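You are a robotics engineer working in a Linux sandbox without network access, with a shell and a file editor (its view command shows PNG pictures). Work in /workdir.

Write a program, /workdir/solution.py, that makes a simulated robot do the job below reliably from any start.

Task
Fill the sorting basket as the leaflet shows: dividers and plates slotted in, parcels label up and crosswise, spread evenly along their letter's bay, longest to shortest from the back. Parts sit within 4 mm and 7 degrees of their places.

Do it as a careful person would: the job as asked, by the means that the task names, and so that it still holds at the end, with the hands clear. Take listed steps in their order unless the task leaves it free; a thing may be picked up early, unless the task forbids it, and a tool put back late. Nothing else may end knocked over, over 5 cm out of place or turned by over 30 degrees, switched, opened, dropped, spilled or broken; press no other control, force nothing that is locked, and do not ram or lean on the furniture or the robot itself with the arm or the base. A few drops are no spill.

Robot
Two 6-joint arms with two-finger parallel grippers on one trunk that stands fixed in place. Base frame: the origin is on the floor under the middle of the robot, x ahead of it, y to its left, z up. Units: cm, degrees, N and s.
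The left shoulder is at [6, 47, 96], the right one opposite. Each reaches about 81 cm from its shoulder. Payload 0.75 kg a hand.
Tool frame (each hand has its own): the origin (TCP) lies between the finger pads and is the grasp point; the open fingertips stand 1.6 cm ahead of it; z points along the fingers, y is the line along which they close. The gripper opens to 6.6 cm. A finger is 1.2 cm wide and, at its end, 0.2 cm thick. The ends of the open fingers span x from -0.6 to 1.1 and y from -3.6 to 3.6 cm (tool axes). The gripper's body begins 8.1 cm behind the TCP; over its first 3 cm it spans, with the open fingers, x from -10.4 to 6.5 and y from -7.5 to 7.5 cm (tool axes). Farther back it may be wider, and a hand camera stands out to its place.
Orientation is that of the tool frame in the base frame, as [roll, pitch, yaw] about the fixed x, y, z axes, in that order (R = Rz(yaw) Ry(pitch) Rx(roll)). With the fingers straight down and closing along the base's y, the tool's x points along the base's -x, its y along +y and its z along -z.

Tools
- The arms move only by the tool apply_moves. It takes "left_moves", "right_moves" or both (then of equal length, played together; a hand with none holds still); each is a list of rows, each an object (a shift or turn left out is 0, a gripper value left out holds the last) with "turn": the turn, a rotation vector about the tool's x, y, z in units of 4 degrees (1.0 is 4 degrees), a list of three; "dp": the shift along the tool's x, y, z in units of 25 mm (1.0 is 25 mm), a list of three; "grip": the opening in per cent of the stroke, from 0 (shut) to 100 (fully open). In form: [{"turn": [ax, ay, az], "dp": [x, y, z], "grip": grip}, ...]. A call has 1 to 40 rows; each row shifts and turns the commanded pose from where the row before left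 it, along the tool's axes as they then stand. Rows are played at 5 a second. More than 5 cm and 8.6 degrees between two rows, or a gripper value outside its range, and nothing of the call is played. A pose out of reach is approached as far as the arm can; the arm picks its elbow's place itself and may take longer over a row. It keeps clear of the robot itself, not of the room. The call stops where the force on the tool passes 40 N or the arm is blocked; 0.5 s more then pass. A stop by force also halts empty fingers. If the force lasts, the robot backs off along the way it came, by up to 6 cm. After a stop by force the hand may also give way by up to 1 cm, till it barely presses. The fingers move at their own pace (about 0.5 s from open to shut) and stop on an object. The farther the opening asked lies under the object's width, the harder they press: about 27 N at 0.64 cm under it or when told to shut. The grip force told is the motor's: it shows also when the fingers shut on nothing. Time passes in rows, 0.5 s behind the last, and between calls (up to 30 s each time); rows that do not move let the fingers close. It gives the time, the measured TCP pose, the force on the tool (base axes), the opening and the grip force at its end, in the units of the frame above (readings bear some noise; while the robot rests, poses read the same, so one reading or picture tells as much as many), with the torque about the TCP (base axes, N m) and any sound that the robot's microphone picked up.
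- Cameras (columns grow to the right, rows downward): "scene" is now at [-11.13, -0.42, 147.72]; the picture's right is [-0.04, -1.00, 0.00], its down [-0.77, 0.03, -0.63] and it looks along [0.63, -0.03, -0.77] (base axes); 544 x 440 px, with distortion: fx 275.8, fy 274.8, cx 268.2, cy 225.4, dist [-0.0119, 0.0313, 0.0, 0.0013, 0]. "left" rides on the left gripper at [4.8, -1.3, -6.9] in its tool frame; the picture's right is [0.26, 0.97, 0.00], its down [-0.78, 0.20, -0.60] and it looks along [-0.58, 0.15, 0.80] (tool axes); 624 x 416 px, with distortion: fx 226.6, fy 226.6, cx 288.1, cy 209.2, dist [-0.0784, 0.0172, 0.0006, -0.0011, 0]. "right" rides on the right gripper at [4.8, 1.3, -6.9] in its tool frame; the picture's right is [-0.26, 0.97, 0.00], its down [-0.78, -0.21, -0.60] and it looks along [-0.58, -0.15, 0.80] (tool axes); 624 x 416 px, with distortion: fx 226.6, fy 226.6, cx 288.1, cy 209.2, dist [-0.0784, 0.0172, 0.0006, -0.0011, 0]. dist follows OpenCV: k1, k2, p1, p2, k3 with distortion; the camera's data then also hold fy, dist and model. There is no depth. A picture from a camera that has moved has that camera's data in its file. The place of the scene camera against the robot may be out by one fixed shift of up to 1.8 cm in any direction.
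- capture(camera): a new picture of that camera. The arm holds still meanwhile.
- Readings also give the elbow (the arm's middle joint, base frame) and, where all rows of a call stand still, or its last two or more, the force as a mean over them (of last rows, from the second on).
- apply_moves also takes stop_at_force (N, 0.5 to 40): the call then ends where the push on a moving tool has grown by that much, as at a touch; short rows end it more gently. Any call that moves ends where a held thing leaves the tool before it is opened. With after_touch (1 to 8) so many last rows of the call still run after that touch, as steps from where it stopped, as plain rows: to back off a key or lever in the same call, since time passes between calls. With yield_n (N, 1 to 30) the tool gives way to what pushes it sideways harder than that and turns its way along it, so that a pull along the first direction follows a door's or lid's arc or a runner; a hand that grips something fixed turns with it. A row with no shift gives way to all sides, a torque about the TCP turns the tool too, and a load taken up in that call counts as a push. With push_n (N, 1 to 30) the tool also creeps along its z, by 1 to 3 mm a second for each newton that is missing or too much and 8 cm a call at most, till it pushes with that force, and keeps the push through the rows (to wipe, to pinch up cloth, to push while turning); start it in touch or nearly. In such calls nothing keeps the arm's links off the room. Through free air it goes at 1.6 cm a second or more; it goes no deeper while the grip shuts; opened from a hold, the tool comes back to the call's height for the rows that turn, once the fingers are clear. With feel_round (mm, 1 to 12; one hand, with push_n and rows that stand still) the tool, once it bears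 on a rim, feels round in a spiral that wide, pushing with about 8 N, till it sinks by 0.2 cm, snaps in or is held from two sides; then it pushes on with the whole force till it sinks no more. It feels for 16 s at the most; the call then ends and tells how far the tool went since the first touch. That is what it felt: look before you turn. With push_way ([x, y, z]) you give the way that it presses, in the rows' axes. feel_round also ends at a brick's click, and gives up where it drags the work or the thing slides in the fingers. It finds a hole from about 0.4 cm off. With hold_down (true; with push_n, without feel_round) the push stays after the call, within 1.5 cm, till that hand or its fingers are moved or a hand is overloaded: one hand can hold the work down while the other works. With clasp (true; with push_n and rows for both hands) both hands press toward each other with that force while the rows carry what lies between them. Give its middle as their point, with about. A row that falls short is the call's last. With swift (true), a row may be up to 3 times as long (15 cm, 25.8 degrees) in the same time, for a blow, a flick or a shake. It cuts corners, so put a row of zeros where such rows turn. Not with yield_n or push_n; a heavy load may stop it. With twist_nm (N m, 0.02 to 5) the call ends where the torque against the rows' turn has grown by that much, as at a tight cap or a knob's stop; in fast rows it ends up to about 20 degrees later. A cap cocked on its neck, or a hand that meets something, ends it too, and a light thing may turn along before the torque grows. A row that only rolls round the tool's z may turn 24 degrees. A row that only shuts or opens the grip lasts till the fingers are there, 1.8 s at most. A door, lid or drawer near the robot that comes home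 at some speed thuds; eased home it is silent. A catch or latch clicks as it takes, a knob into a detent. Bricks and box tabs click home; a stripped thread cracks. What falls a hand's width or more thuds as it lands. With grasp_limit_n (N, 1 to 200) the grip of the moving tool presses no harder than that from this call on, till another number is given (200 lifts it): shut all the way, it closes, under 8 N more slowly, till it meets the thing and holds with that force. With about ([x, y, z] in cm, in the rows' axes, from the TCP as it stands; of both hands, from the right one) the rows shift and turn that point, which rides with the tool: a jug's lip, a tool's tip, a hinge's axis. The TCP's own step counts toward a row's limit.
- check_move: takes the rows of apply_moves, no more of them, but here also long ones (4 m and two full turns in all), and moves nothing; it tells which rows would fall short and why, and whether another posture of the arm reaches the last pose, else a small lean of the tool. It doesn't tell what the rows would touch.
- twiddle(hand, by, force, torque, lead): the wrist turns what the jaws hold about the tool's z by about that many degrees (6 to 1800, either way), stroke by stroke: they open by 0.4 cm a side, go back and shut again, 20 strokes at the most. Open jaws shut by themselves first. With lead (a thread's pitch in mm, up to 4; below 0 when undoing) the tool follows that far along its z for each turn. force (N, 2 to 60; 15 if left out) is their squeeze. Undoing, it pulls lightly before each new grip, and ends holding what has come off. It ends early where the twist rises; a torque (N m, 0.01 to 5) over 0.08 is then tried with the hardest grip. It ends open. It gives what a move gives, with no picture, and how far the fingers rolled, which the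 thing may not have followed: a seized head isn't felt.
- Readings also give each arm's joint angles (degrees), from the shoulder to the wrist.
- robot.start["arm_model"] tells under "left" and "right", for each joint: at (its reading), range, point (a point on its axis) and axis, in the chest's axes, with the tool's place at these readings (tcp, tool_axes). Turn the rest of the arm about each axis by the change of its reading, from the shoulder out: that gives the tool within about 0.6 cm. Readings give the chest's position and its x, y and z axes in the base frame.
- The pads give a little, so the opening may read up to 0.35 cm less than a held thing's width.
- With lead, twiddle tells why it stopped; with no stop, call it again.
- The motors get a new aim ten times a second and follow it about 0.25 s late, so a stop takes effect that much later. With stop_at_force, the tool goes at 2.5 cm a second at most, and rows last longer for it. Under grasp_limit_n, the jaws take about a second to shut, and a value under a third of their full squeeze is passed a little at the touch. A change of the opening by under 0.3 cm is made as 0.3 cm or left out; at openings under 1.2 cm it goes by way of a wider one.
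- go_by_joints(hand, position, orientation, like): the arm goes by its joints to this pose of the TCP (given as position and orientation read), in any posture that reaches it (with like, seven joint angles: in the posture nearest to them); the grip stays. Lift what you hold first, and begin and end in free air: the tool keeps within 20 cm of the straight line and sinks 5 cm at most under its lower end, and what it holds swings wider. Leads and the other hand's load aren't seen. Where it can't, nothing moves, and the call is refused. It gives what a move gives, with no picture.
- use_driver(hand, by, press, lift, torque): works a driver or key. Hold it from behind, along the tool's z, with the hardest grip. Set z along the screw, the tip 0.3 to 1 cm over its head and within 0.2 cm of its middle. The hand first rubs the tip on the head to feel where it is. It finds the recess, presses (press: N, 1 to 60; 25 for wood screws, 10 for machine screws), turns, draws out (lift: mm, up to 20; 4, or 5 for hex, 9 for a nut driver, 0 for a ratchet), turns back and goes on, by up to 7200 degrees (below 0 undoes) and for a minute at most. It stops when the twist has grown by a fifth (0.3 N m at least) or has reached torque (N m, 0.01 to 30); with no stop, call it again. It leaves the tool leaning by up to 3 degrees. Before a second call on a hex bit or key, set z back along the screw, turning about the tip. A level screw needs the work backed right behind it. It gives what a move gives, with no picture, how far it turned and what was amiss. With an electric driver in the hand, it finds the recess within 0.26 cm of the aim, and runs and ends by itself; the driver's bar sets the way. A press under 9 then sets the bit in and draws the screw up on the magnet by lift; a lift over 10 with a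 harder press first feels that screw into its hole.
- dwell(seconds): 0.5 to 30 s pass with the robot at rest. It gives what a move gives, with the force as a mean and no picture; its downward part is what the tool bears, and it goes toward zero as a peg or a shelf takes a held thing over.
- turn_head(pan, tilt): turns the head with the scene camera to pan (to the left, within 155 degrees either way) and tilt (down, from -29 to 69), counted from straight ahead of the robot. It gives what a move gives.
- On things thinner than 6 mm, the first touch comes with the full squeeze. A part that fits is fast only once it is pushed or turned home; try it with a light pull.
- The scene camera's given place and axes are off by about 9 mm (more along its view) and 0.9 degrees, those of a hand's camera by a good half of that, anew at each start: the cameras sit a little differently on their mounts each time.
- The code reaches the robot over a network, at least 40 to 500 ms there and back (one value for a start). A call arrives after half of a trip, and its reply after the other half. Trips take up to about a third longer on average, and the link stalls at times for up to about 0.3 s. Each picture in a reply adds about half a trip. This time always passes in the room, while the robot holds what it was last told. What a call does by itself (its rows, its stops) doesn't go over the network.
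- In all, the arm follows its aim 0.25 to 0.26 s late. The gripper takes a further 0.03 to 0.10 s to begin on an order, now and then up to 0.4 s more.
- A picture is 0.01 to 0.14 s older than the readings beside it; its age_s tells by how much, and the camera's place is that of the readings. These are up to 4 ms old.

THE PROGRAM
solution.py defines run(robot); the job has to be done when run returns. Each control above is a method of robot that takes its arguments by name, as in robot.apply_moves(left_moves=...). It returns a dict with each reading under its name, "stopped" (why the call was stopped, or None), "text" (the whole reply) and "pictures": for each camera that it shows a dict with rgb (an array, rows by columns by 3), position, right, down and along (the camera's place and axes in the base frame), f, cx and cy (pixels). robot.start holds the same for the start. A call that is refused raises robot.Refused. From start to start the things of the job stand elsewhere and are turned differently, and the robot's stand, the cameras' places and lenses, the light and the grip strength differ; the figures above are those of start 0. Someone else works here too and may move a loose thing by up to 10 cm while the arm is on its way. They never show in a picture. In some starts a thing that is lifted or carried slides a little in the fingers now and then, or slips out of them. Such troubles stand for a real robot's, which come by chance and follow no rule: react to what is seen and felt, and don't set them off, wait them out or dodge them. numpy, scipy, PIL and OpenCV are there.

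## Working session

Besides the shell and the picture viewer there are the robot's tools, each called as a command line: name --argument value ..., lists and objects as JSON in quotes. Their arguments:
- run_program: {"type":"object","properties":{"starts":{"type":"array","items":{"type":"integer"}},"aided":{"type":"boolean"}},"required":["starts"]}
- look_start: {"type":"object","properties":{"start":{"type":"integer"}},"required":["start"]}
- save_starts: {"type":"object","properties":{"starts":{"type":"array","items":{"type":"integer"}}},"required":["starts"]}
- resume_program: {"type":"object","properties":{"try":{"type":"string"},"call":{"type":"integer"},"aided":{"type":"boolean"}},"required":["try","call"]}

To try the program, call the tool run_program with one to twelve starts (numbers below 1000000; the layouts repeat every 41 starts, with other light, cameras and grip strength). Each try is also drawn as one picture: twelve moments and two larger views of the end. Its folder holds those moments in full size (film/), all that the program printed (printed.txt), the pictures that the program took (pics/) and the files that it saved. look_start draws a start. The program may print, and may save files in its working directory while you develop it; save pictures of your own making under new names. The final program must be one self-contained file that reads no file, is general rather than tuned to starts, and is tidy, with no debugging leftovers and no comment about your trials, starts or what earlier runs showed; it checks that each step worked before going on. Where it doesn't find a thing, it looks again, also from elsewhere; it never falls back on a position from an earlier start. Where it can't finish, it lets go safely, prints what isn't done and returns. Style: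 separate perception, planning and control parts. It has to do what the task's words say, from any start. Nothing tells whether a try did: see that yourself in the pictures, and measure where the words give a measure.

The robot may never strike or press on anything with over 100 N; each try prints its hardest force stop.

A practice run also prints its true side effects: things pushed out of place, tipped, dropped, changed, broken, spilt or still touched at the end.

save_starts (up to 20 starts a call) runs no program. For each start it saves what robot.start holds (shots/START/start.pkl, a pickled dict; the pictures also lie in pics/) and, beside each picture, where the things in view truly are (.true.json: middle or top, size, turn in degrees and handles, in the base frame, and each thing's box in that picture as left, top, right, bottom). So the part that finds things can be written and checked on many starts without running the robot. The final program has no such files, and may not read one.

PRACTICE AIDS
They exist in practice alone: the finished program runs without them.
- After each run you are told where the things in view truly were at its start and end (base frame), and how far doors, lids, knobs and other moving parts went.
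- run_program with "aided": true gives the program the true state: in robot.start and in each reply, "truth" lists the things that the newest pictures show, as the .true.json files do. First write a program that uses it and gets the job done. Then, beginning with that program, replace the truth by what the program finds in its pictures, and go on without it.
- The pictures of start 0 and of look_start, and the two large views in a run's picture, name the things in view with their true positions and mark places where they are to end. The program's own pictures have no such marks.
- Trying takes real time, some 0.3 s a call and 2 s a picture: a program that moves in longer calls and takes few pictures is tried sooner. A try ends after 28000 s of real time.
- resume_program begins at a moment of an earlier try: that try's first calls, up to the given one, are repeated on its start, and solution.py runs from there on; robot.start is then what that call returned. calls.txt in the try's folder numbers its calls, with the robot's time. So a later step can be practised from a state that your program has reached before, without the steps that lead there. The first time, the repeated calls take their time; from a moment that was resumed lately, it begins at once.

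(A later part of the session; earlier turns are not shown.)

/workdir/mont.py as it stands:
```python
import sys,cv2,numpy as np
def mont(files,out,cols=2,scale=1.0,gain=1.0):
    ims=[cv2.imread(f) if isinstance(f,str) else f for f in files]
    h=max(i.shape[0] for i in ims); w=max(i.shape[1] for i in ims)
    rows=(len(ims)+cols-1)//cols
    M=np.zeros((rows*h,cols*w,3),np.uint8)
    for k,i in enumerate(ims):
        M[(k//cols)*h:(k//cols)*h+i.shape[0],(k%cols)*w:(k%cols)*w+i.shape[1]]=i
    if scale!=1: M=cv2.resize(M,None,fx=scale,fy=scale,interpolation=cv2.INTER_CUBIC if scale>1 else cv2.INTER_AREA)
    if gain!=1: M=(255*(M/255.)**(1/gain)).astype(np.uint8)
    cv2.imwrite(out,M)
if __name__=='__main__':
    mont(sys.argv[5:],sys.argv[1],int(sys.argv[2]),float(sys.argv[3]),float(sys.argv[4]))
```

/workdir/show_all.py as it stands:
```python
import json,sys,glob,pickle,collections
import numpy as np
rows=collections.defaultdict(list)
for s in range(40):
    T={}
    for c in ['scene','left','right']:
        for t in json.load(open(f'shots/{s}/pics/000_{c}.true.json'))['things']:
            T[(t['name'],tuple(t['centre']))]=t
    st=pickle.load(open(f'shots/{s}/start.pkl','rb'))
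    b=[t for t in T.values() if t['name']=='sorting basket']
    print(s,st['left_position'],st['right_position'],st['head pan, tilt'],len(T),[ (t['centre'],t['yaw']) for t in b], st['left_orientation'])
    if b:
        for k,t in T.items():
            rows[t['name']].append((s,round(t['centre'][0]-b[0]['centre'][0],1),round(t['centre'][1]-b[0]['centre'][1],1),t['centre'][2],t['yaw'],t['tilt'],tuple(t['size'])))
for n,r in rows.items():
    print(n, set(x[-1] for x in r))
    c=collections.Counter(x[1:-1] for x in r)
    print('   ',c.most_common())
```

View /workdir/tmp/m.png

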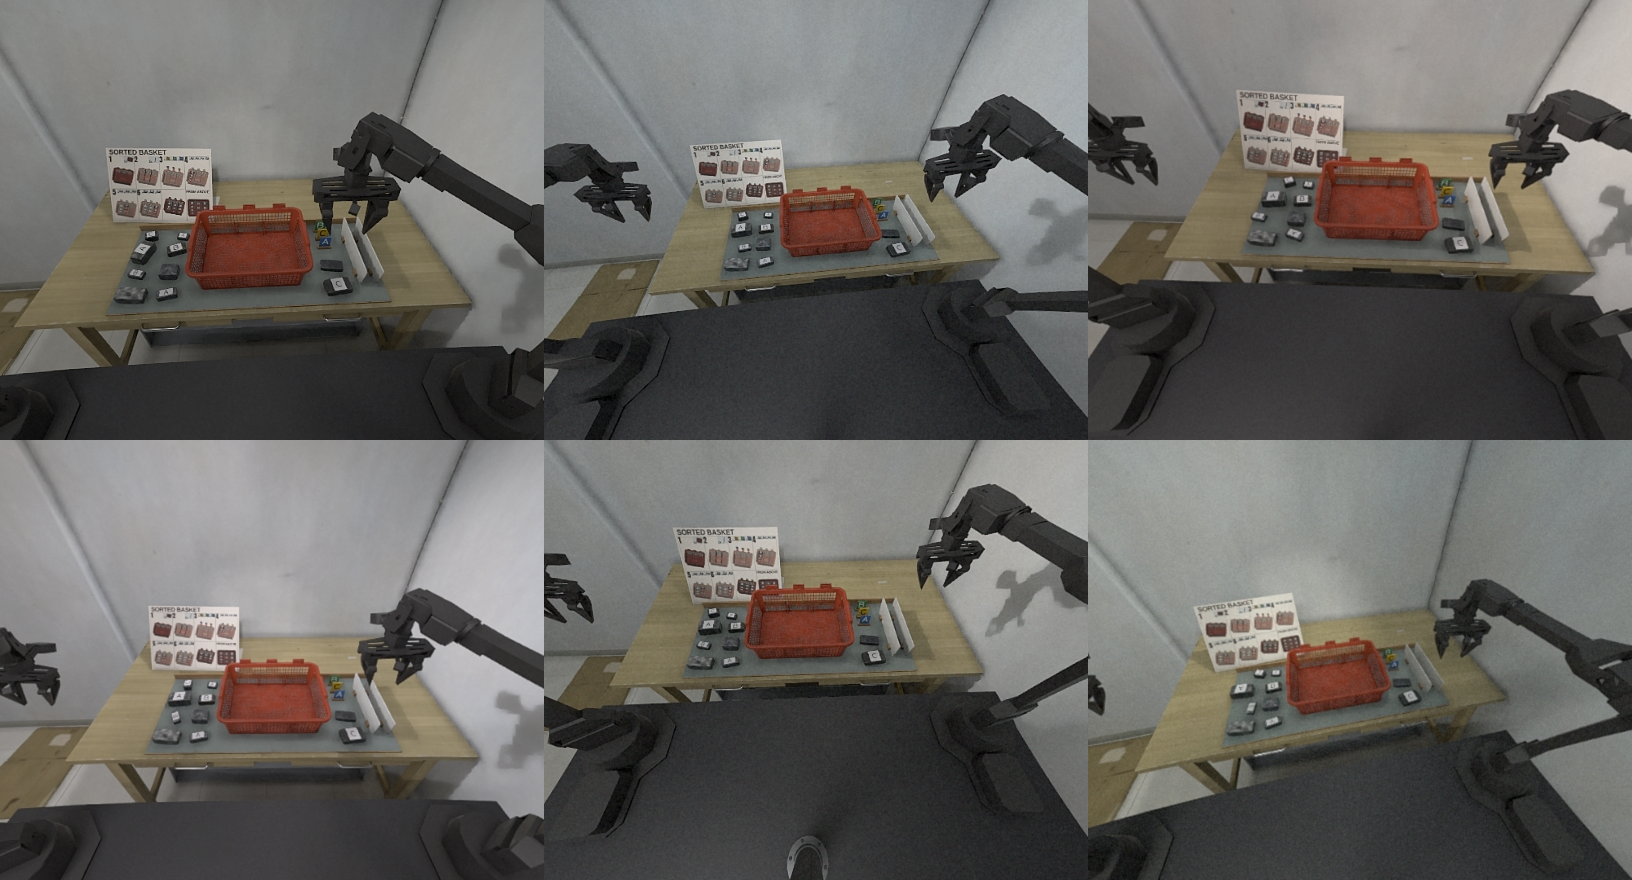

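```bash
cd /workdir; python3 - <<'E'
import json
seen={}
for s in range(40):
    for c in ['scene','left','right']:
        T=json.load(open(f'/workdir/shots/{s}/pics/000_{c}.true.json'))['things']
        for t in T:
            if t['name'] not in seen or 'yaw' not in t:
                if t['name'] in seen and seen[t['name']]>2: continue
                seen[t['name']]=seen.get(t['name'],0)+1; print(s,c,t)
for s in (18,22,23,30):
    T=json.load(open(f'/workdir/shots/{s}/pics/000_scene.true.json'))['things']
    print(s,[(t['name'][:6],t.get('centre',t.get('top'))[:2],t.get('yaw'),t.get('tilt')) for t in T])
import cv2
im=cv2.imread('shots/23/pics/000_scene.png')[70:260,110:400]
cv2.imwrite('tmp/m.png',cv2.resize(im,None,fx=5,fy=5,interpolation=cv2.INTER_CUBIC))
E
```

```text
0 scene {'name': 'basket divider', 'centre': [55.0, -35.0, 79.7], 'size': [0.4, 27.2, 7.8], 'yaw': -90.0, 'tilt': 0, 'foot_top_z': [75.8, 83.6], 'box': [346, 165, 371, 233]}
0 scene {'name': 'blue letter plate', 'centre': [60.0, -26.5, 78.5], 'size': [4.0, 0.4, 5.5], 'yaw': -90.0, 'tilt': 0, 'foot_top_z': [75.8, 81.3], 'box': [323, 185, 336, 195]}
0 scene {'name': 'green letter plate', 'centre': [69.0, -26.5, 78.5], 'size': [4.0, 0.4, 5.5], 'yaw': -90.0, 'tilt': 0, 'foot_top_z': [75.8, 81.3], 'box': [319, 169, 331, 179]}
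0 scene {'name': 'yellow letter plate', 'centre': [64.5, -26.5, 78.5], 'size': [4.0, 0.4, 5.5], 'yaw': -90.0, 'tilt': 0, 'foot_top_z': [75.8, 81.3], 'box': [321, 177, 334, 187]}
0 scene {'name': 'thick parcel', 'centre': [62.4, 43.0, 77.8], 'size': [8.9, 4.9, 4.0], 'yaw': 108.0, 'tilt': 0, 'foot_top_z': [75.8, 79.8], 'box': [126, 186, 154, 206]}
0 scene {'name': 'flat parcel', 'centre': [50.5, -27.0, 76.7], 'size': [7.7, 4.1, 1.9], 'yaw': -98.0, 'tilt': 180, 'foot_top_z': [75.8, 77.7], 'box': [324, 208, 347, 221]}
0 scene {'name': 'roll parcel', 'centre': [41.5, 27.5, 77.0], 'size': [6.5, 3.0, 2.4], 'yaw': -78.0, 'tilt': 0, 'foot_top_z': [75.8, 78.2], 'box': [163, 234, 184, 248]}
0 scene {'name': 'tiny parcel', 'centre': [66.4, 29.2, 76.7], 'size': [4.7, 2.9, 1.8], 'yaw': -94.0, 'tilt': 0, 'foot_top_z': [75.8, 77.6], 'box': [173, 185, 187, 193]}
0 scene {'name': 'long parcel', 'centre': [41.5, 38.5, 77.3], 'size': [9.1, 4.5, 3.0], 'yaw': -95.0, 'tilt': 180, 'foot_top_z': [75.8, 78.8], 'box': [121, 234, 156, 251]}
0 scene {'name': 'short parcel', 'centre': [59.2, 27.8, 77.1], 'size': [6.9, 3.9, 2.6], 'yaw': -86.0, 'tilt': 0, 'foot_top_z': [75.8, 78.4], 'box': [170, 195, 191, 208]}
0 scene {'name': 'slim parcel', 'centre': [52.4, 36.7, 76.8], 'size': [5.5, 2.9, 2.0], 'yaw': -155.0, 'tilt': 0, 'foot_top_z': [75.8, 77.8], 'box': [146, 210, 158, 225]}
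0 scene {'name': 'wide parcel', 'centre': [41.5, -27.0, 77.1], 'size': [8.5, 5.3, 2.6], 'yaw': -83.0, 'tilt': 0, 'foot_top_z': [75.8, 78.4], 'box': [326, 225, 356, 243]}
0 scene {'name': 'square parcel', 'centre': [50.3, 28.5, 77.4], 'size': [6.1, 4.9, 3.2], 'yaw': -94.0, 'tilt': 180, 'foot_top_z': [75.8, 79.0], 'box': [163, 212, 185, 228]}
0 scene {'name': 'stubby parcel', 'centre': [70.7, 39.5, 77.2], 'size': [4.9, 3.3, 2.8], 'yaw': 0.0, 'tilt': 0, 'foot_top_z': [75.8, 78.6], 'box': [148, 175, 161, 188]}
0 scene {'name': 'sorting basket', 'centre': [56.2, 1.0, 82.2], 'size': [39.4, 31.4, 12.8], 'yaw': -90.0, 'tilt': 0, 'foot_top_z': [75.8, 88.6], 'box': [190, 151, 318, 238]}
4 scene {'name': 'parcel kit board', 'centre': [60.0, 1.0, 76.9], 'size': [88.0, 38.0, 3.8], 'yaw': -90.0, 'tilt': 0, 'foot_top_z': [75.0, 78.8], 'box': [142, 201, 398, 282]}
18 scene {'name': 'right drawer of the table', 'centre': [49.8, -34.0, 65.5], 'handles': [[30.7, -34.0, 66.5]], 'moves': 'slides', 'axis': [-1.0, 0.0, 0.0], 'now': 0.0, 'shut_open': [0.0, 31.0], 'box': [303, 268, 431, 278]}
18 left {'name': 'right drawer of the table', 'centre': [49.8, -34.0, 65.5], 'handles': [[30.7, -34.0, 66.5]], 'moves': 'slides', 'axis': [-1.0, 0.0, 0.0], 'now': 0.0, 'shut_open': [0.0, 31.0]}
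18 right {'name': 'right drawer of the table', 'centre': [49.8, -34.0, 65.5], 'handles': [[30.7, -34.0, 66.5]], 'moves': 'slides', 'axis': [-1.0, 0.0, 0.0], 'now': 0.0, 'shut_open': [0.0, 31.0]}
18 [('basket', [50.0, -40.0], -90.0, 0), ('basket', [50.0, -45.2], -90.0, 0), ('blue l', [55.0, -31.5], -90.0, 0), ('green ', [64.0, -31.5], -90.0, 0), ('yellow', [59.5, -31.5], -90.0, 0), ('thick ', [54.0, 33.5], -84.0, 0), ('flat p', [45.5, -32.0], -98.0, 180), ('roll p', [38.5, 23.1], 70.0, 0), ('tiny p', [63.0, 22.0], -100.0, 0), ('long p', [36.5, 33.5], -95.0, 180), ('short ', [54.2, 22.8], -86.0, 0), ('slim p', [46.0, 37.4], -101.0, 0), ('wide p', [36.5, -32.0], -83.0, 0), ('square', [45.3, 23.5], -94.0, 180), ('stubby', [64.1, 29.8], -65.0, 0), ('right ', [49.8, -34.0], None, None)]
22 [('basket', [55.0, -40.0], -90.0, 0), ('basket', [55.0, -45.2], -90.0, 0), ('blue l', [60.0, -31.5], -90.0, 0), ('green ', [69.0, -31.5], -90.0, 0), ('yellow', [64.5, -31.5], -90.0, 0), ('thick ', [59.0, 33.5], -84.0, 0), ('flat p', [50.5, -32.0], -98.0, 180), ('roll p', [41.5, 22.5], -78.0, 0), ('tiny p', [68.0, 22.0], -100.0, 0), ('long p', [41.5, 33.5], -95.0, 180), ('short ', [59.2, 22.8], -86.0, 0), ('slim p', [50.4, 33.0], 25.0, 0), ('wide p', [41.5, -32.0], -83.0, 0), ('square', [50.3, 23.5], -94.0, 180), ('stubby', [68.0, 32.5], 4.0, 0)]
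23 [('basket', [50.0, -35.0], -90.0, 0), ('basket', [50.0, -40.2], -90.0, 0), ('blue l', [55.0, -26.5], -90.0, 0), ('green ', [64.0, -26.5], -90.0, 0), ('yellow', [59.5, -26.5], -90.0, 0), ('thick ', [54.0, 38.5], -84.0, 0), ('flat p', [45.5, -27.0], -98.0, 180), ('roll p', [36.5, 27.5], -78.0, 0), ('tiny p', [61.4, 31.0], 76.0, 0), ('long p', [36.5, 38.5], -95.0, 180), ('short ', [54.2, 27.8], -86.0, 0), ('slim p', [45.2, 39.5], -104.0, 0), ('wide p', [36.5, -27.0], -83.0, 0), ('square', [45.3, 28.5], -94.0, 180), ('stubby', [63.2, 39.0], -75.0, 0), ('right ', [49.8, -29.0], None, None)]
30 [('basket', [55.0, -45.0], -90.0, 0), ('basket', [55.0, -50.2], -90.0, 0), ('blue l', [60.0, -36.5], -90.0, 0), ('green ', [69.0, -36.5], -90.0, 0), ('yellow', [64.5, -36.5], -90.0, 0), ('thick ', [59.3, 30.2], 88.0, 0), ('flat p', [50.5, -37.0], -98.0, 180), ('roll p', [41.5, 17.5], -78.0, 0), ('tiny p', [68.0, 17.0], -100.0, 0), ('long p', [41.5, 28.5], -95.0, 180), ('short ', [59.2, 17.8], -86.0, 0), ('slim p', [50.3, 25.9], 170.0, 0), ('wide p', [41.5, -37.0], -83.0, 0), ('square', [50.3, 18.5], -94.0, 180), ('stubby', [68.5, 24.1], 70.0, 0)]
```

View /workdir/tmp/m.png

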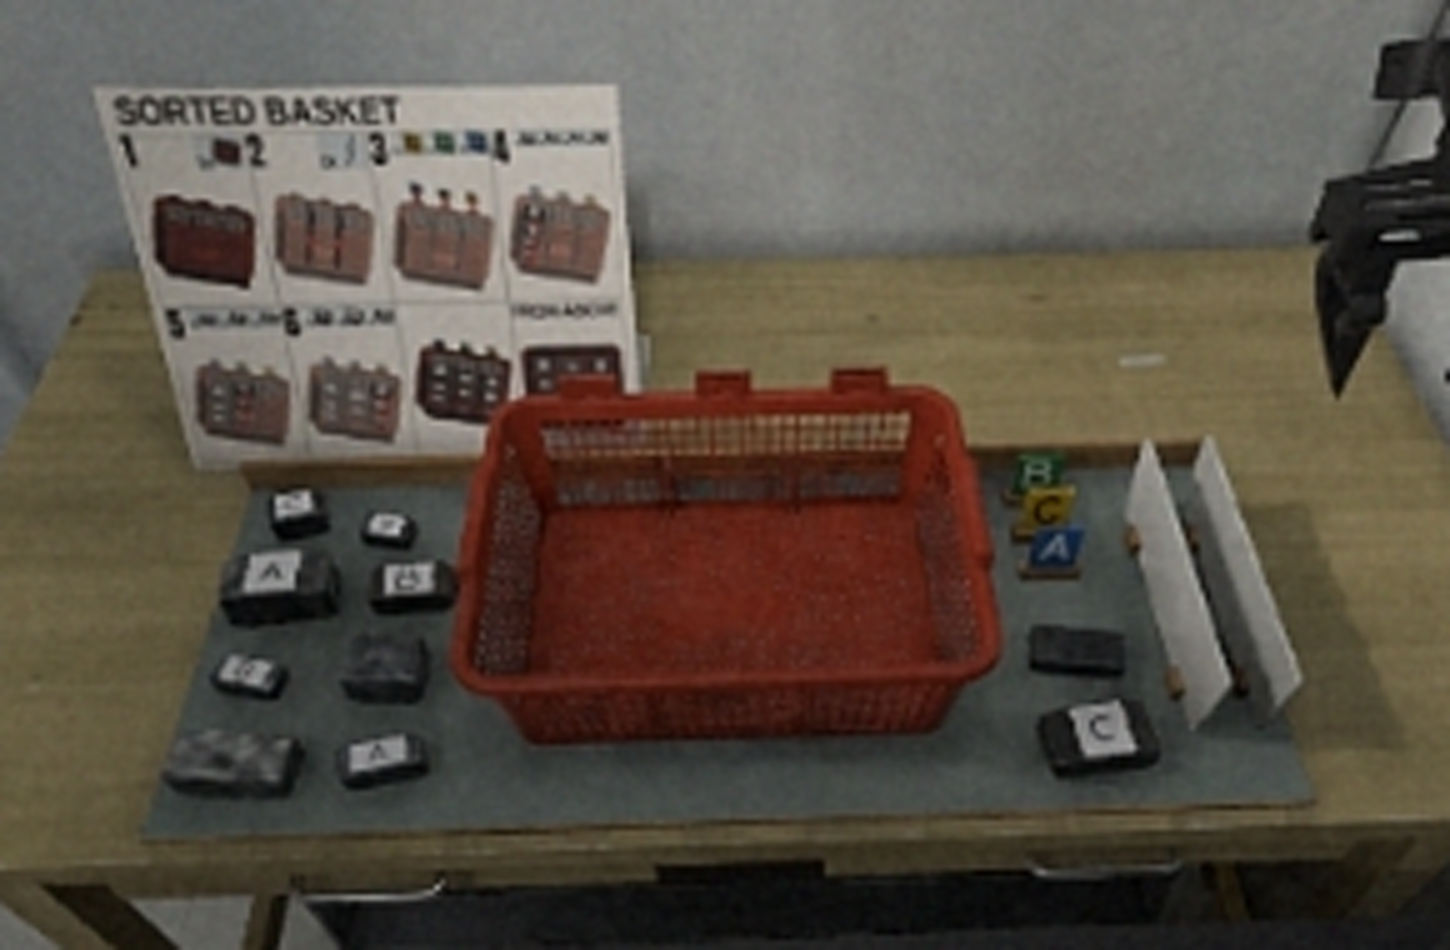

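```bash
cd /workdir; mkdir -p dev
cat > dev/base.py <<'E'
import numpy as np, cv2, pickle, time
from scipy.spatial.transform import Rotation as Rot
def rpy(o): return Rot.from_euler('xyz',o,degrees=True).as_matrix()
def rv(v): return Rot.from_rotvec(np.radians(v)).as_matrix()
def Rx(a): return rv([a,0,0])
def Ry(a): return rv([0,a,0])
def Rz(a): return rv([0,0,a])
DOWN=np.diag([-1.,1,-1])
class Arms:
    def __init__(s,robot):
        s.r=robot; s.last=robot.start; s.log=[]
        s.cmd={h:(np.array(s.last[h+'_position'],float),rpy(s.last[h+'_orientation'])) for h in('left','right')}
    def pose(s,h): return np.array(s.last[h+'_position'],float),rpy(s.last[h+'_orientation'])
    def rows(s,h,p,R,step=3.0,ang=7.0,grip=None):
        p0,R0=s.cmd[h]; p=np.array(p,float)
        w=np.degrees(Rot.from_matrix(R0.T@R).as_rotvec())
        n=max(1,int(np.ceil(max(np.linalg.norm(p-p0)/step,np.linalg.norm(w)/ang))))
        out=[]
        for i in range(n):
            Ri=R0@rv(w*i/n)
            row={'dp':list(map(float,Ri.T@(p-p0)/n/2.5)),'turn':list(map(float,w/n/4))}
            if grip is not None: row['grip']=grip
            out.append(row)
        return out
    def move(s,h,p,R,step=3.0,ang=7.0,grip=None,**kw):
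        rows=s.rows(h,p,R,step,ang,grip)
        for i in range(0,len(rows),40):
            s.last=s.r.apply_moves(**{h+'_moves':rows[i:i+40]},**kw)
        s.cmd[h]=(np.array(p,float),R)
        q,Q=s.pose(h)
        print(h,'t',s.last['time_s'],'cmd',np.round(p,2),'err',np.round(q-p,2),np.round(np.degrees(Rot.from_matrix(Q@R.T).as_rotvec()),1),'F',s.last[h+'_wrist_force'],'w',s.last[h+'_width'],s.last['stopped'],list(s.last.get('pictures',{}) or {}))
        return s.last
    def snap(s,cam,name):
        r=s.r.capture(camera=cam)
        d=dict(r); d['cmd']=dict(s.cmd); d['name']=name; d['cam']=cam
        for k,v in s.last.items():
            if k not in d: d[k]=v
        pickle.dump(d,open(name+'.pkl','wb'))
        cv2.imwrite(name+'.png',r['pictures'][cam]['rgb'][:,:,::-1])
        return r
E
cat > dev/e1.py <<'E'
def run(robot):
    A=Arms(robot)
    bx,by=50.0,1.0
    for i in range(3):
        r=robot.apply_moves(left_moves=[{'dp':[0,0,0]}]); print(r['time_s'],r['left_position'],r['left_orientation'])
    print(r['text']); print(r.keys())
    r=robot.capture(camera='left'); print(r['text'], r.keys())
    A.move('left',[45,30,105],DOWN)
    A.snap('left','l0')
    for k,(p,t) in enumerate([([60,30,98],30),([66,36,98],30),([66,22,98],30),([62,36,90],30),([62,22,92],30),([58,28,100],45)]):
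        A.move('left',p,Ry(-t)@DOWN)
        A.snap('left',f'leaf{k}')
    A.move('left',[45,30,105],DOWN)
    A.move('left',[45,45,105],DOWN)
    for k,p in enumerate([[45,-25,100],[52,-25,92],[48,-38,95],[50,-5,103],[55,-5,96],[50,-5,90]]):
        A.move('right',p,DOWN)
        A.snap('right',f'r{k}')
    A.move('right',[50,-5,103],DOWN)
    A.snap('scene','s0')
E
cat dev/base.py dev/e1.py > solution.py
```

```text
(no output)
```

run_program --starts '[23]' --aided true

```text
start 23: the program ran to its end; ended at 31 s after 34 calls; force stops 0; side effects: none; picture: runs/004_start23/film.png
truly, at the start (base frame, cm): basket divider middle [50.0, -35.0, 79.7], turned -90.0 degrees; basket divider middle [50.0, -40.2, 79.7], turned -90.0 degrees; blue letter plate middle [55.0, -26.5, 78.5], turned -90.0 degrees; green letter plate middle [64.0, -26.5, 78.5], turned -90.0 degrees; yellow letter plate middle [59.5, -26.5, 78.5], turned -90.0 degrees; thick parcel middle [54.0, 38.5, 77.8], turned -84.0 degrees; flat parcel middle [45.5, -27.0, 76.7], turned -98.0 degrees; roll parcel middle [36.5, 27.5, 77.0], turned -78.0 degrees; tiny parcel middle [61.4, 31.0, 76.7], turned 76.0 degrees; long parcel middle [36.5, 38.5, 77.3], turned -95.0 degrees; short parcel middle [54.2, 27.8, 77.1], turned -86.0 degrees; slim parcel middle [45.2, 39.5, 76.8], turned -104.0 degrees; wide parcel middle [36.5, -27.0, 77.1], turned -83.0 degrees; square parcel middle [45.3, 28.5, 77.4], turned -94.0 degrees; stubby parcel middle [63.2, 39.0, 77.2], turned -75.0 degrees; right drawer of the table middle [49.8, -29.0, 65.5], slid to 0.0 (shut 0.0, open 31.0)
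truly, at the end (base frame, cm): basket divider middle [50.0, -35.0, 79.7], turned -90.0 degrees; basket divider middle [50.0, -40.2, 79.7], turned -90.0 degrees; blue letter plate middle [55.0, -26.5, 78.5], turned -90.0 degrees; green letter plate middle [64.0, -26.5, 78.5], turned -90.0 degrees; yellow letter plate middle [59.5, -26.5, 78.5], turned -90.0 degrees; thick parcel middle [54.0, 38.5, 77.8], turned -84.0 degrees; flat parcel middle [45.5, -27.0, 76.7], turned -98.0 degrees; roll parcel middle [36.5, 27.5, 77.0], turned -78.0 degrees; tiny parcel middle [61.4, 31.0, 76.7], turned 76.0 degrees; long parcel middle [36.5, 38.5, 77.3], turned -95.0 degrees; short parcel middle [54.2, 27.8, 77.1], turned -86.0 degrees; slim parcel middle [45.2, 39.5, 76.8], turned -104.0 degrees; wide parcel middle [36.5, -27.0, 77.1], turned -83.0 degrees; square parcel middle [45.3, 28.5, 77.4], turned -94.0 degrees; stubby parcel middle [63.2, 39.0, 77.2], turned -75.0 degrees; sorting basket middle [51.2, 1.0, 82.2], turned -90.0 degrees
truly, parts that move: right drawer of the table slides from 0 (shut) to 310 (open) mm: 0 at the start, 0 to 0 on the way, 0 at the end; left drawer of the table slides from 0 (shut) to 310 (open) mm: 0 at the start, 0 to 0 on the way, 0 at the end
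 angles: [13.0, 2.5, 0.0, 86.2, 0.1, 92.0, 12.8]
right_elbow: [13.1, -45.4, 125.71]
left joints allow a turn about the tool's z of: [140.0, -200.0]
chest position: [0.01, -0.01, 95.99]
chest axes: [[1.0, 0.0, 0.0], [0.0, 1.0, 0.0], [0.0, 0.0, 1.0]]
head pan, tilt: [-1.9, 56.1]
dict_keys(['stopped', 'text', 'time_s', 'left_position', 'left_orientation', 'left_wrist_force', 'left_mean force', 'left_torque', 'left_width', 'left_grip_force', 'left_joint angles', 'left_elbow', 'right_position', 'right_orientation', 'right_wrist_force', 'right_mean force', 'right_torque', 'right_width', 'right_grip_force', 'right_joint angles', 'right_elbow', "left joints allow a turn about the tool's z of", 'chest position', 'chest axes', 'head pan, tilt', 'truth', 'pictures'])
taken dict_keys(['stopped', 'text', 'taken', 'truth', 'pictures'])
left t 5.4 cmd [ 45  30 105] err [ 0.   -0.04 -0.07] [ 0.6  0.1 -0.3] F [-2.9, 0.8, -0.5] w 6.59 None []
left t 7.3 cmd [60 30 98] err [-0.13  0.02 -0.16] [ 1.   0.7 -0.1] F [-2.8, 0.7, 0.1] w 6.59 None []
left t 8.6 cmd [66 36 98] err [-0.15  0.26 -0.19] [1.  0.3 0.2] F [-4.5, 1.9, -1.0] w 6.59 None []
left t 10.4 cmd [66 22 98] err [-0.11 -0.06 -0.33] [ 1.   0.4 -0.4] F [-6.8, 3.9, -1.0] w 6.59 None []
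left t 12.3 cmd [62 36 90] err [ 0.06  0.24 -1.45] [1.2 1.6 0.2] F [5.0, -0.7, -0.7] w 6.59 None []
left t 14.0 cmd [62 22 92] err [-0.36  0.13 -0.55] [ 1.   0.4 -0.4] F [-3.6, 1.4, 0.2] w 6.59 None []
left t 15.5 cmd [ 58  28 100] err [ 0.04 -0.05 -1.39] [ 1.2  1.2 -0. ] F [4.0, -2.4, 0.2] w 6.59 None []
left t 17.6 cmd [ 45  30 105] err [ 0.02  0.02 -0.45] [ 1.1 -0.  -0.2] F [-2.5, 0.4, -1.2] w 6.59 None []
left t 19.2 cmd [ 45  45 105] err [ 0.44  0.26 -0.47] [0.7 1.  0.2] F [3.8, -0.1, 2.0] w 6.59 None []
right t 21.0 cmd [ 45 -25 100] err [-0.24 -0.16  0.08] [-0.3  0.5  0.1] F [-2.9, -1.5, 0.2] w 6.59 None []
right t 22.5 cmd [ 52 -25  92] err [-0.29 -0.09  0.06] [-0.3  0.5 -0.1] F [-3.8, -2.5, -0.8] w 6.59 None []
right t 24.2 cmd [ 48 -38  95] err [ 0.18 -0.01 -0.82] [-0.3  1.  -0.3] F [4.7, -0.1, 0.6] w 6.59 None []
right t 27.0 cmd [ 50  -5 103] err [-0.48 -8.21 -1.93] [-0.2 -0.   0.1] F [-2.8, -1.1, -0.1] w 6.59 None []
right t 28.1 cmd [55 -5 96] err [-4.17 -8.32  2.52] [-0.4  0.3 -0.1] F [-1.1, -1.2, 1.5] w 6.59 None []
right t 29.5 cmd [50 -5 90] err [-4.08 -8.27  1.32] [-1.1  1.   0. ] F [5.1, 3.3, 0.6] w 6.59 None []
right t 31.2 cmd [ 50  -5 103] err [-4.04 -8.29  2.45] [-0.2 -0.2 -0.3] F [-4.8, -4.3, -1.8] w 6.59 None []
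```

```bash
cd /workdir; ls runs/004_start23 runs/004_start23/*/; cat runs/004_start23/printed.txt | head -30; cat runs/004_start23/calls.txt | head -50; python3 mont.py tmp/m.png 3 1 1.2 runs/004_start23/leaf?.png
```

```text
runs/004_start23:
calls.txt
film
film.png
l0.pkl
l0.png
leaf0.pkl
leaf0.png
leaf1.pkl
leaf1.png
leaf2.pkl
leaf2.png
leaf3.pkl
leaf3.png
leaf4.pkl
leaf4.png
leaf5.pkl
leaf5.png
pics
printed.txt
r0.pkl
r0.png
r1.pkl
r1.png
r2.pkl
r2.png
r3.pkl
r3.png
r4.pkl
r4.png
r5.pkl
r5.png
s0.pkl
s0.png
solution.py

runs/004_start23/film/:
00_0s.png
01_5s.png
02_5s.png
03_10s.png
04_16s.png
05_16s.png
06_21s.png
07_21s.png
08_27s.png
09_31s.png
10_31s.png
11_31s.png

runs/004_start23/pics/:
000_left.json
000_left.png
000_right.json
000_right.png
000_scene.json
000_scene.png
004_left.json
004_left.png
007_left.json
007_left.png
009_left.json
009_left.png
011_left.json
011_left.png
014_left.json
014_left.png
016_left.json
016_left.png
018_left.json
018_left.png
021_left.json
021_left.png
026_right.json
026_right.png
028_right.json
028_right.png
030_right.json
030_right.png
033_right.json
033_right.png
035_right.json
035_right.png
037_right.json
037_right.png
039_scene.json
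039_scene.png
0.8 [37.91, 63.95, 99.9] [-179.2, -1.5, -179.9]
1.6 [37.91, 63.95, 99.9] [-179.2, -1.5, -179.9]
2.3 [37.91, 63.95, 99.9] [-179.2, -1.5, -179.9]
time_s: 2.3
left_position: [37.91, 63.95, 99.9]
left_orientation: [-179.2, -1.5, -179.9]
left_wrist_force: [0.3, 0.5, 0.5]
left_mean force: [0.96, 0.34, 0.04]
left_torque: [0.01, 0.03, 0.02]
left_width: 6.59
left_grip_force: 0.1
left_joint angles: [-28.0, 2.6, 0.0, 98.6, 0.0, 80.5, -27.9]
left_elbow: [12.5, 50.39, 125.71]
right_position: [42.05, -38.63, 106.44]
right_orientation: [180.0, -0.6, -179.8]
right_wrist_force: [0.0, -0.2, 0.1]
right_mean force: [-0.28, -0.24, 0.19]
right_torque: [-0.06, 0.05, -0.02]
right_width: 6.59
right_grip_force: 0.2
right_joint angles: [13.0, 2.5, 0.0, 86.2, 0.1, 92.0, 12.8]
right_elbow: [13.1, -45.4, 125.71]
left joints allow a turn about the tool's z of: [140.0, -200.0]
chest position: [0.01, -0.01, 95.99]
chest axes: [[1.0, 0.0, 0.0], [0.0, 1.0, 0.0], [0.0, 0.0, 1.0]]
head pan, tilt: [-1.9, 56.1]
dict_keys(['stopped', 'text', 'time_s', 'left_position', 'left_orientation', 'left_wrist_force', 'left_mean force', 'left_torque', 'left_width', 'left_grip_force', 'left_joint angles', 'left_elbow', 'right_position', 'right_orientation', 'right_wrist_force', 'right_mean force', 'right_torque', 'right_width', 'right_grip_force', 'right_joint angles', 'right_elbow', "left joints allow a turn about the tool's z of", 'chest position', 'chest axes', 'head pan, tilt', 'truth', 'pictures'])
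taken dict_keys(['stopped', 'text', 'taken', 'truth', 'pictures'])
left t 5.4 cmd [ 45  30 105] err [ 0.   -0.04 -0.07] [ 0.6  0.1 -0.3] F [-2.9, 0.8, -0.5] w 6.59 None []
left t 7.3 cmd [60 30 98] err [-0.13  0.02 -0.16] [ 1.   0.7 -0.1] F [-2.8, 0.7, 0.1] w 6.59 None []
1 0.8 s apply_moves
2 1.6 s apply_moves
3 2.3 s apply_moves
4 2.4 s capture
5 5.4 s apply_moves
6 5.5 s capture
7 7.3 s apply_moves
8 7.4 s capture
9 8.6 s apply_moves
10 8.7 s capture
11 10.4 s apply_moves
12 10.5 s capture
13 12.3 s apply_moves
14 12.4 s capture
15 14.0 s apply_moves
16 14.1 s capture
17 15.5 s apply_moves
18 15.6 s capture
19 17.6 s apply_moves
20 19.2 s apply_moves
21 21.0 s apply_moves
22 21.1 s capture
23 22.5 s apply_moves
24 22.6 s capture
25 24.2 s apply_moves
26 24.2 s capture
27 27.0 s apply_moves
28 27.0 s capture
29 28.1 s apply_moves
30 28.1 s capture
31 29.5 s apply_moves
32 29.6 s capture
33 31.2 s apply_moves
34 31.3 s capture
```

View /workdir/runs/004_start23/film.png

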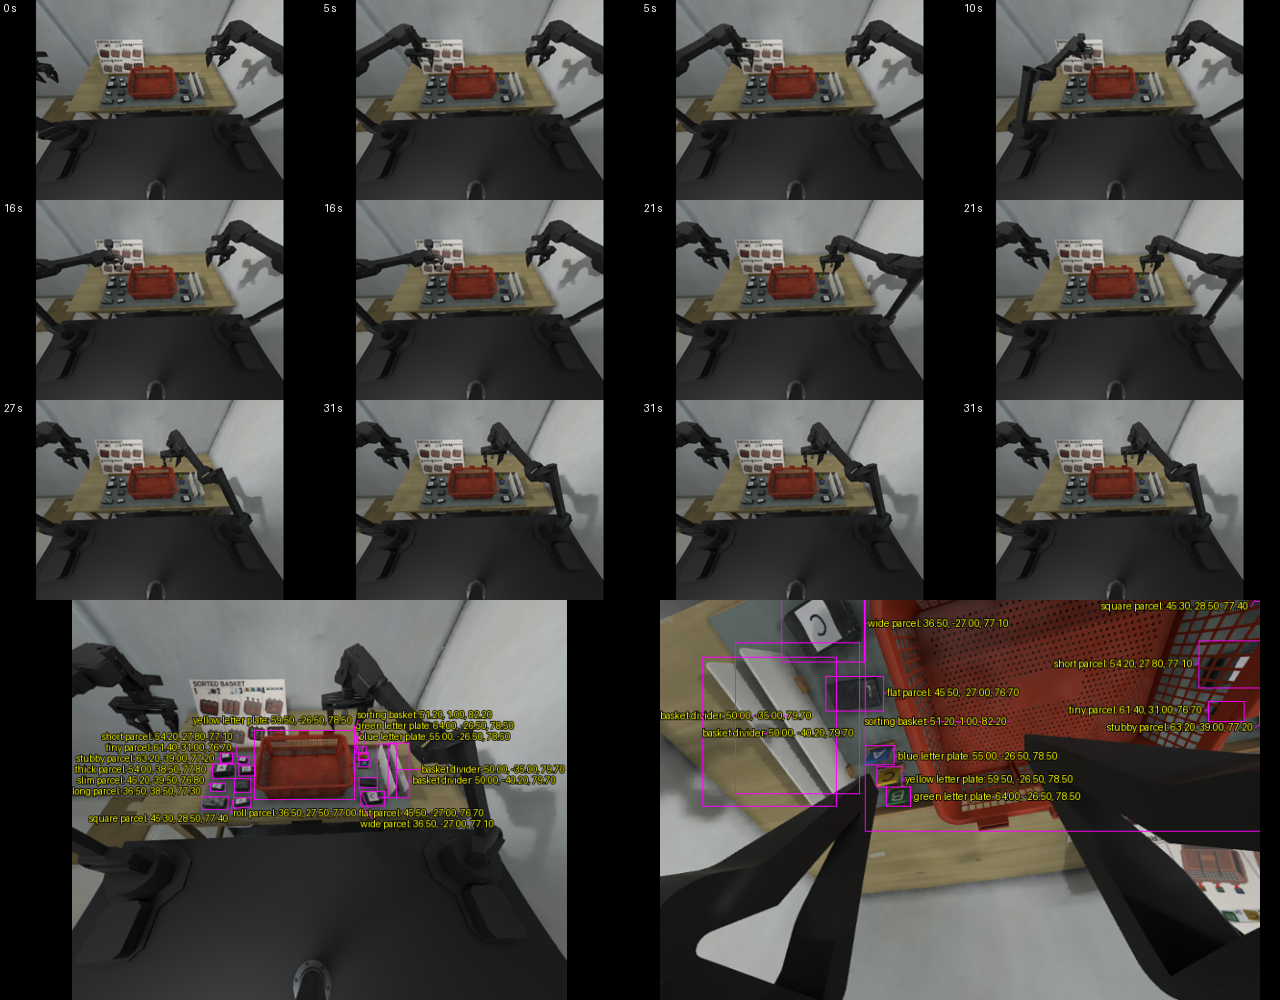

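View /workdir/tmp/m.png

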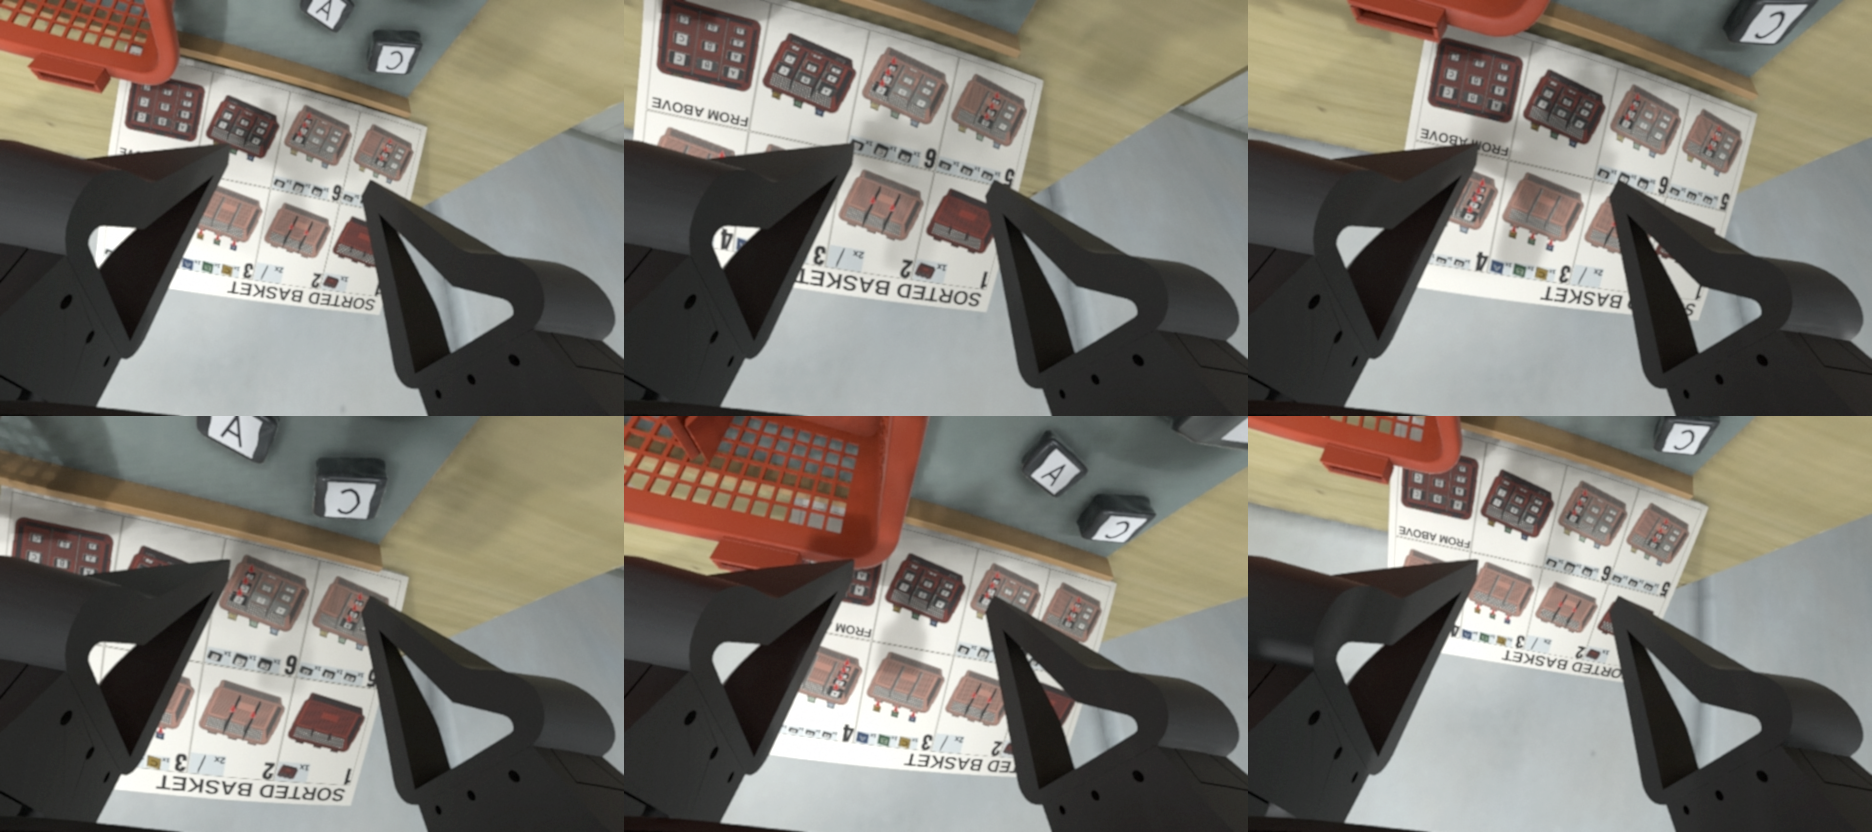

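```bash
cd /workdir; cat > dev/geo.py <<'E'
import numpy as np, cv2, pickle
def load(f):
    d=pickle.load(open(f,'rb')); return d
def cam_of(d,c=None):
    return d['pictures'][c or d['cam']]
def ray(c,uv):
    K=np.array([[c['f'],0,c['cx']],[0,c.get('fy',c['f']),c['cy']],[0,0,1]])
    n=cv2.undistortPointsIter(np.array(uv,float).reshape(-1,1,2),K,np.array(c['dist'],float),None,None,(3,50,1e-9)).reshape(-1,2)
    R=np.array([c['right'],c['down'],c['along']]).T
    d=np.c_[n,np.ones(len(n))]@R.T
    return d/np.linalg.norm(d,axis=1)[:,None]
def onz(c,uv,z):
    d=ray(c,uv); p=np.array(c['position']); return p+d*((z-p[2])/d[:,2])[:,None]
def tri(obs):
    A=np.zeros((3,3));b=np.zeros(3)
    for c,uv in obs:
        d=ray(c,uv)[0];M=np.eye(3)-np.outer(d,d);A+=M;b+=M@np.array(c['position'])
    return np.linalg.solve(A,b)
E
python3 - <<'E'
import sys; sys.path.insert(0,'dev')
from geo import *
s=load('shots/23/start.pkl')['pictures']['scene']
L=[cam_of(load(f'runs/004_start23/leaf{i}.pkl')) for i in range(6)]
print(onz(s,[[110+195/5,70+468/5]],75))
print('TL',tri([(s,[110+95/5,70+88/5]),(L[1],[988-624,311]),(L[3],[350,805-416]),(L[2],[1699-1248,320])]))
print('BL',tri([(L[0],[427,127]),(L[1],[1043-624,79]),(L[3],[408,577-416]),(L[2],[1757-1248,114]),(L[4],[1116-624,581-416])]))
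d=ray(s,[110+617/5,70+85/5])[0]; print(s['position']+d*(85-s['position'][0])/d[0])
E
python3 mont.py tmp/m.png 3 1 1.2 runs/004_start23/r?.png
```

```text
[[73.97864144 54.05330502 75.        ]]
TL [ 89.82797052  53.71371161 100.98491835]
BL [72.41486058 51.73655252 74.45513941]
[ 85.          10.55465573 103.56437575]
```

View /workdir/tmp/m.png

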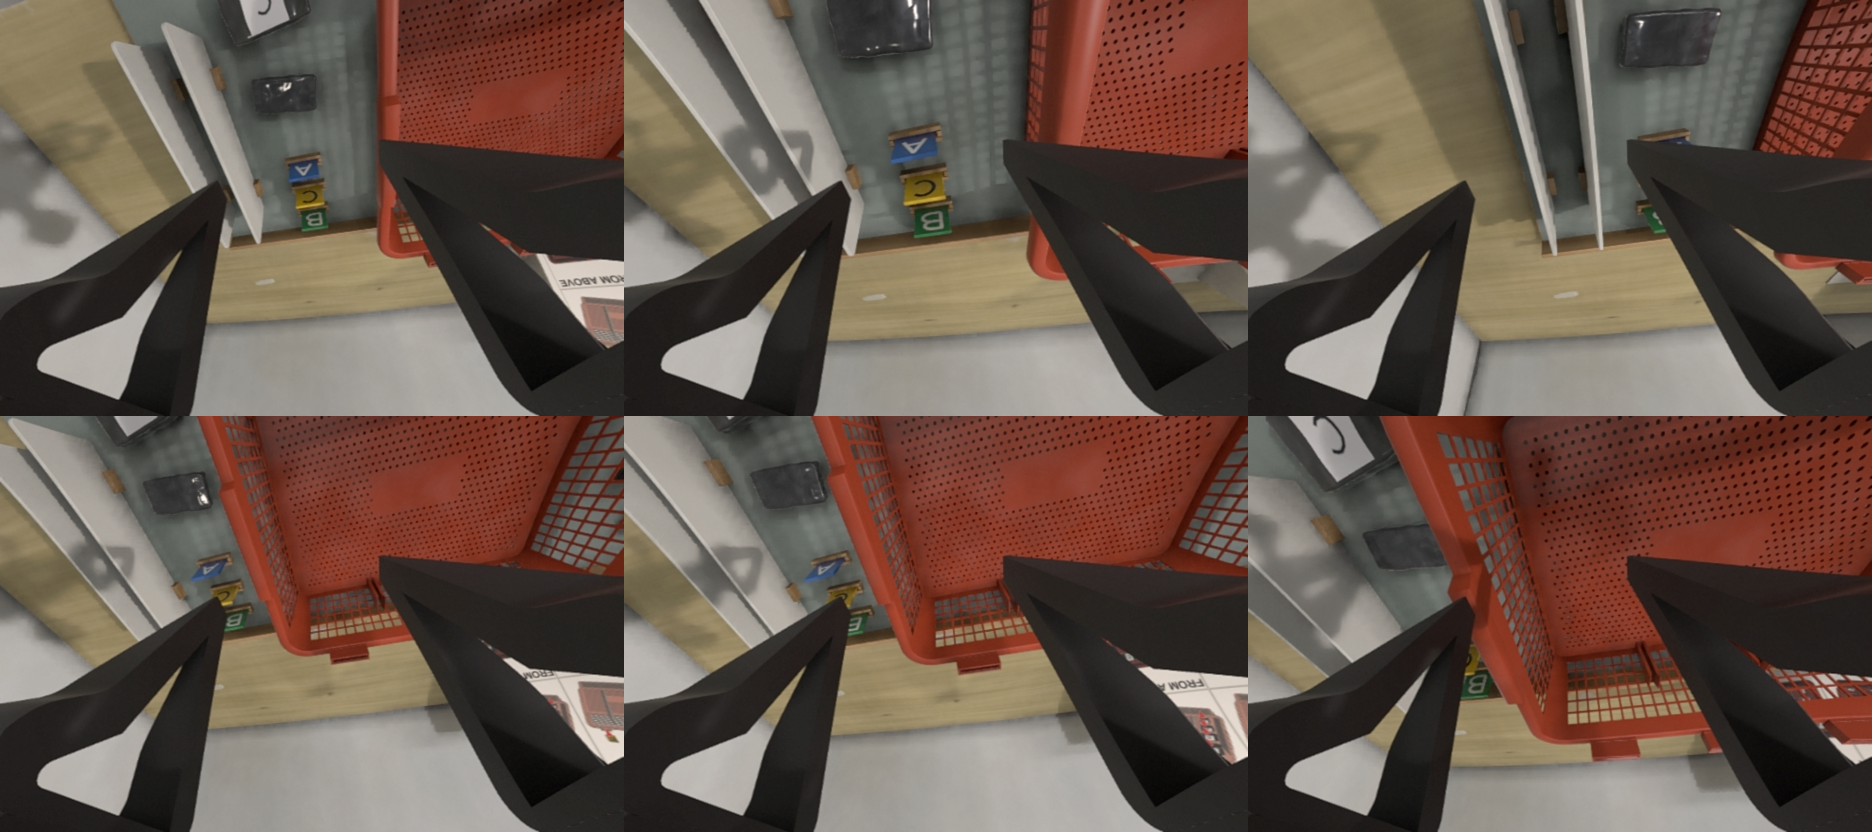

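```bash
cd /workdir; cat > dev/kin0.py <<'E'
import numpy as np,pickle
from scipy.spatial.transform import Rotation as Rot
def fk(m,q):
    R=np.eye(3);t=np.zeros(3);pts=[];ax=[]
    for i in range(7):
        a=np.array(m['axis'][i]);p=np.array(m['point'][i])
        pts.append(R@p+t);ax.append(R@a)
        if np.linalg.norm(a)<.5: continue
        Q=Rot.from_rotvec(a/np.linalg.norm(a)*np.radians(q[i]-m['at'][i])).as_matrix()
        t=R@(p-Q@p)+t;R=R@Q
    return R@np.array(m['tcp'])+t,R@np.array(m['tool_axes']).T,pts,ax
np.set_printoptions(precision=3,suppress=True)
for s in (0,23):
  st=pickle.load(open(f'shots/{s}/start.pkl','rb'))
  for h in('left','right'):
    m=st['arm_model'][h]
    p,R,pts,ax=fk(m,np.zeros(7))
    print(h,p,R.tolist().__repr__()[:0],'\n',R,'\n',np.c_[np.array(pts),np.array(ax)])
E
python3 dev/kin0.py | head -44
```

```text
left [11.962 47.004 79.975]  
 [[ 1.     0.001 -0.001]
 [-0.001  1.     0.   ]
 [ 0.001 -0.     1.   ]] 
 [[ 6.    47.    -4.81   0.     0.    -1.   ]
 [ 6.    47.     0.    -0.     1.     0.   ]
 [ 6.    47.     0.     0.     0.     0.   ]
 [11.96  46.999 30.    -0.     1.    -0.   ]
 [11.959 47.004 49.997  0.     0.    -1.   ]
 [11.964 47.    60.003 -0.     1.    -0.   ]
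 [11.97  47.003 70.474  0.    -0.    -1.   ]]
right [ 11.945 -46.994  79.978]  
 [[ 1.    -0.001 -0.001]
 [ 0.001  1.    -0.   ]
 [ 0.001  0.     1.   ]] 
 [[  6.    -47.     -4.8     0.      0.      1.   ]
 [  6.    -47.     -0.      0.      1.      0.   ]
 [  6.    -47.     -0.      0.      0.      0.   ]
 [ 11.959 -47.002  30.003   0.      1.     -0.   ]
 [ 11.955 -47.     50.001  -0.      0.      1.   ]
 [ 11.953 -47.003  59.997   0.      1.     -0.   ]
 [ 11.953 -46.999  70.478  -0.     -0.      1.   ]]
left [11.961 47.002 79.976]  
 [[ 1.     0.001 -0.001]
 [-0.001  1.    -0.   ]
 [ 0.001  0.     1.   ]] 
 [[ 6.    47.    -4.8    0.     0.    -1.   ]
 [ 6.    47.    -0.    -0.     1.     0.   ]
 [ 6.    47.    -0.     0.     0.     0.   ]
 [11.959 47.002 30.001 -0.     1.    -0.   ]
 [11.958 46.995 49.999 -0.     0.    -1.   ]
 [11.963 46.999 59.997 -0.     1.     0.   ]
 [11.96  46.996 70.471 -0.     0.    -1.   ]]
right [ 11.962 -46.995  79.982]  
 [[ 1.    -0.001 -0.001]
 [ 0.001  1.     0.   ]
 [ 0.001 -0.     1.   ]] 
 [[  6.    -47.     -4.81    0.      0.      1.   ]
 [  6.    -47.     -0.      0.      1.      0.   ]
 [  6.    -47.     -0.      0.      0.      0.   ]
 [ 11.954 -46.999  30.003   0.      1.      0.   ]
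 [ 11.961 -47.     50.001   0.     -0.      1.   ]
 [ 11.96  -47.002  60.01   -0.      1.      0.   ]
 [ 11.97  -47.002  70.481   0.      0.      1.   ]]
```

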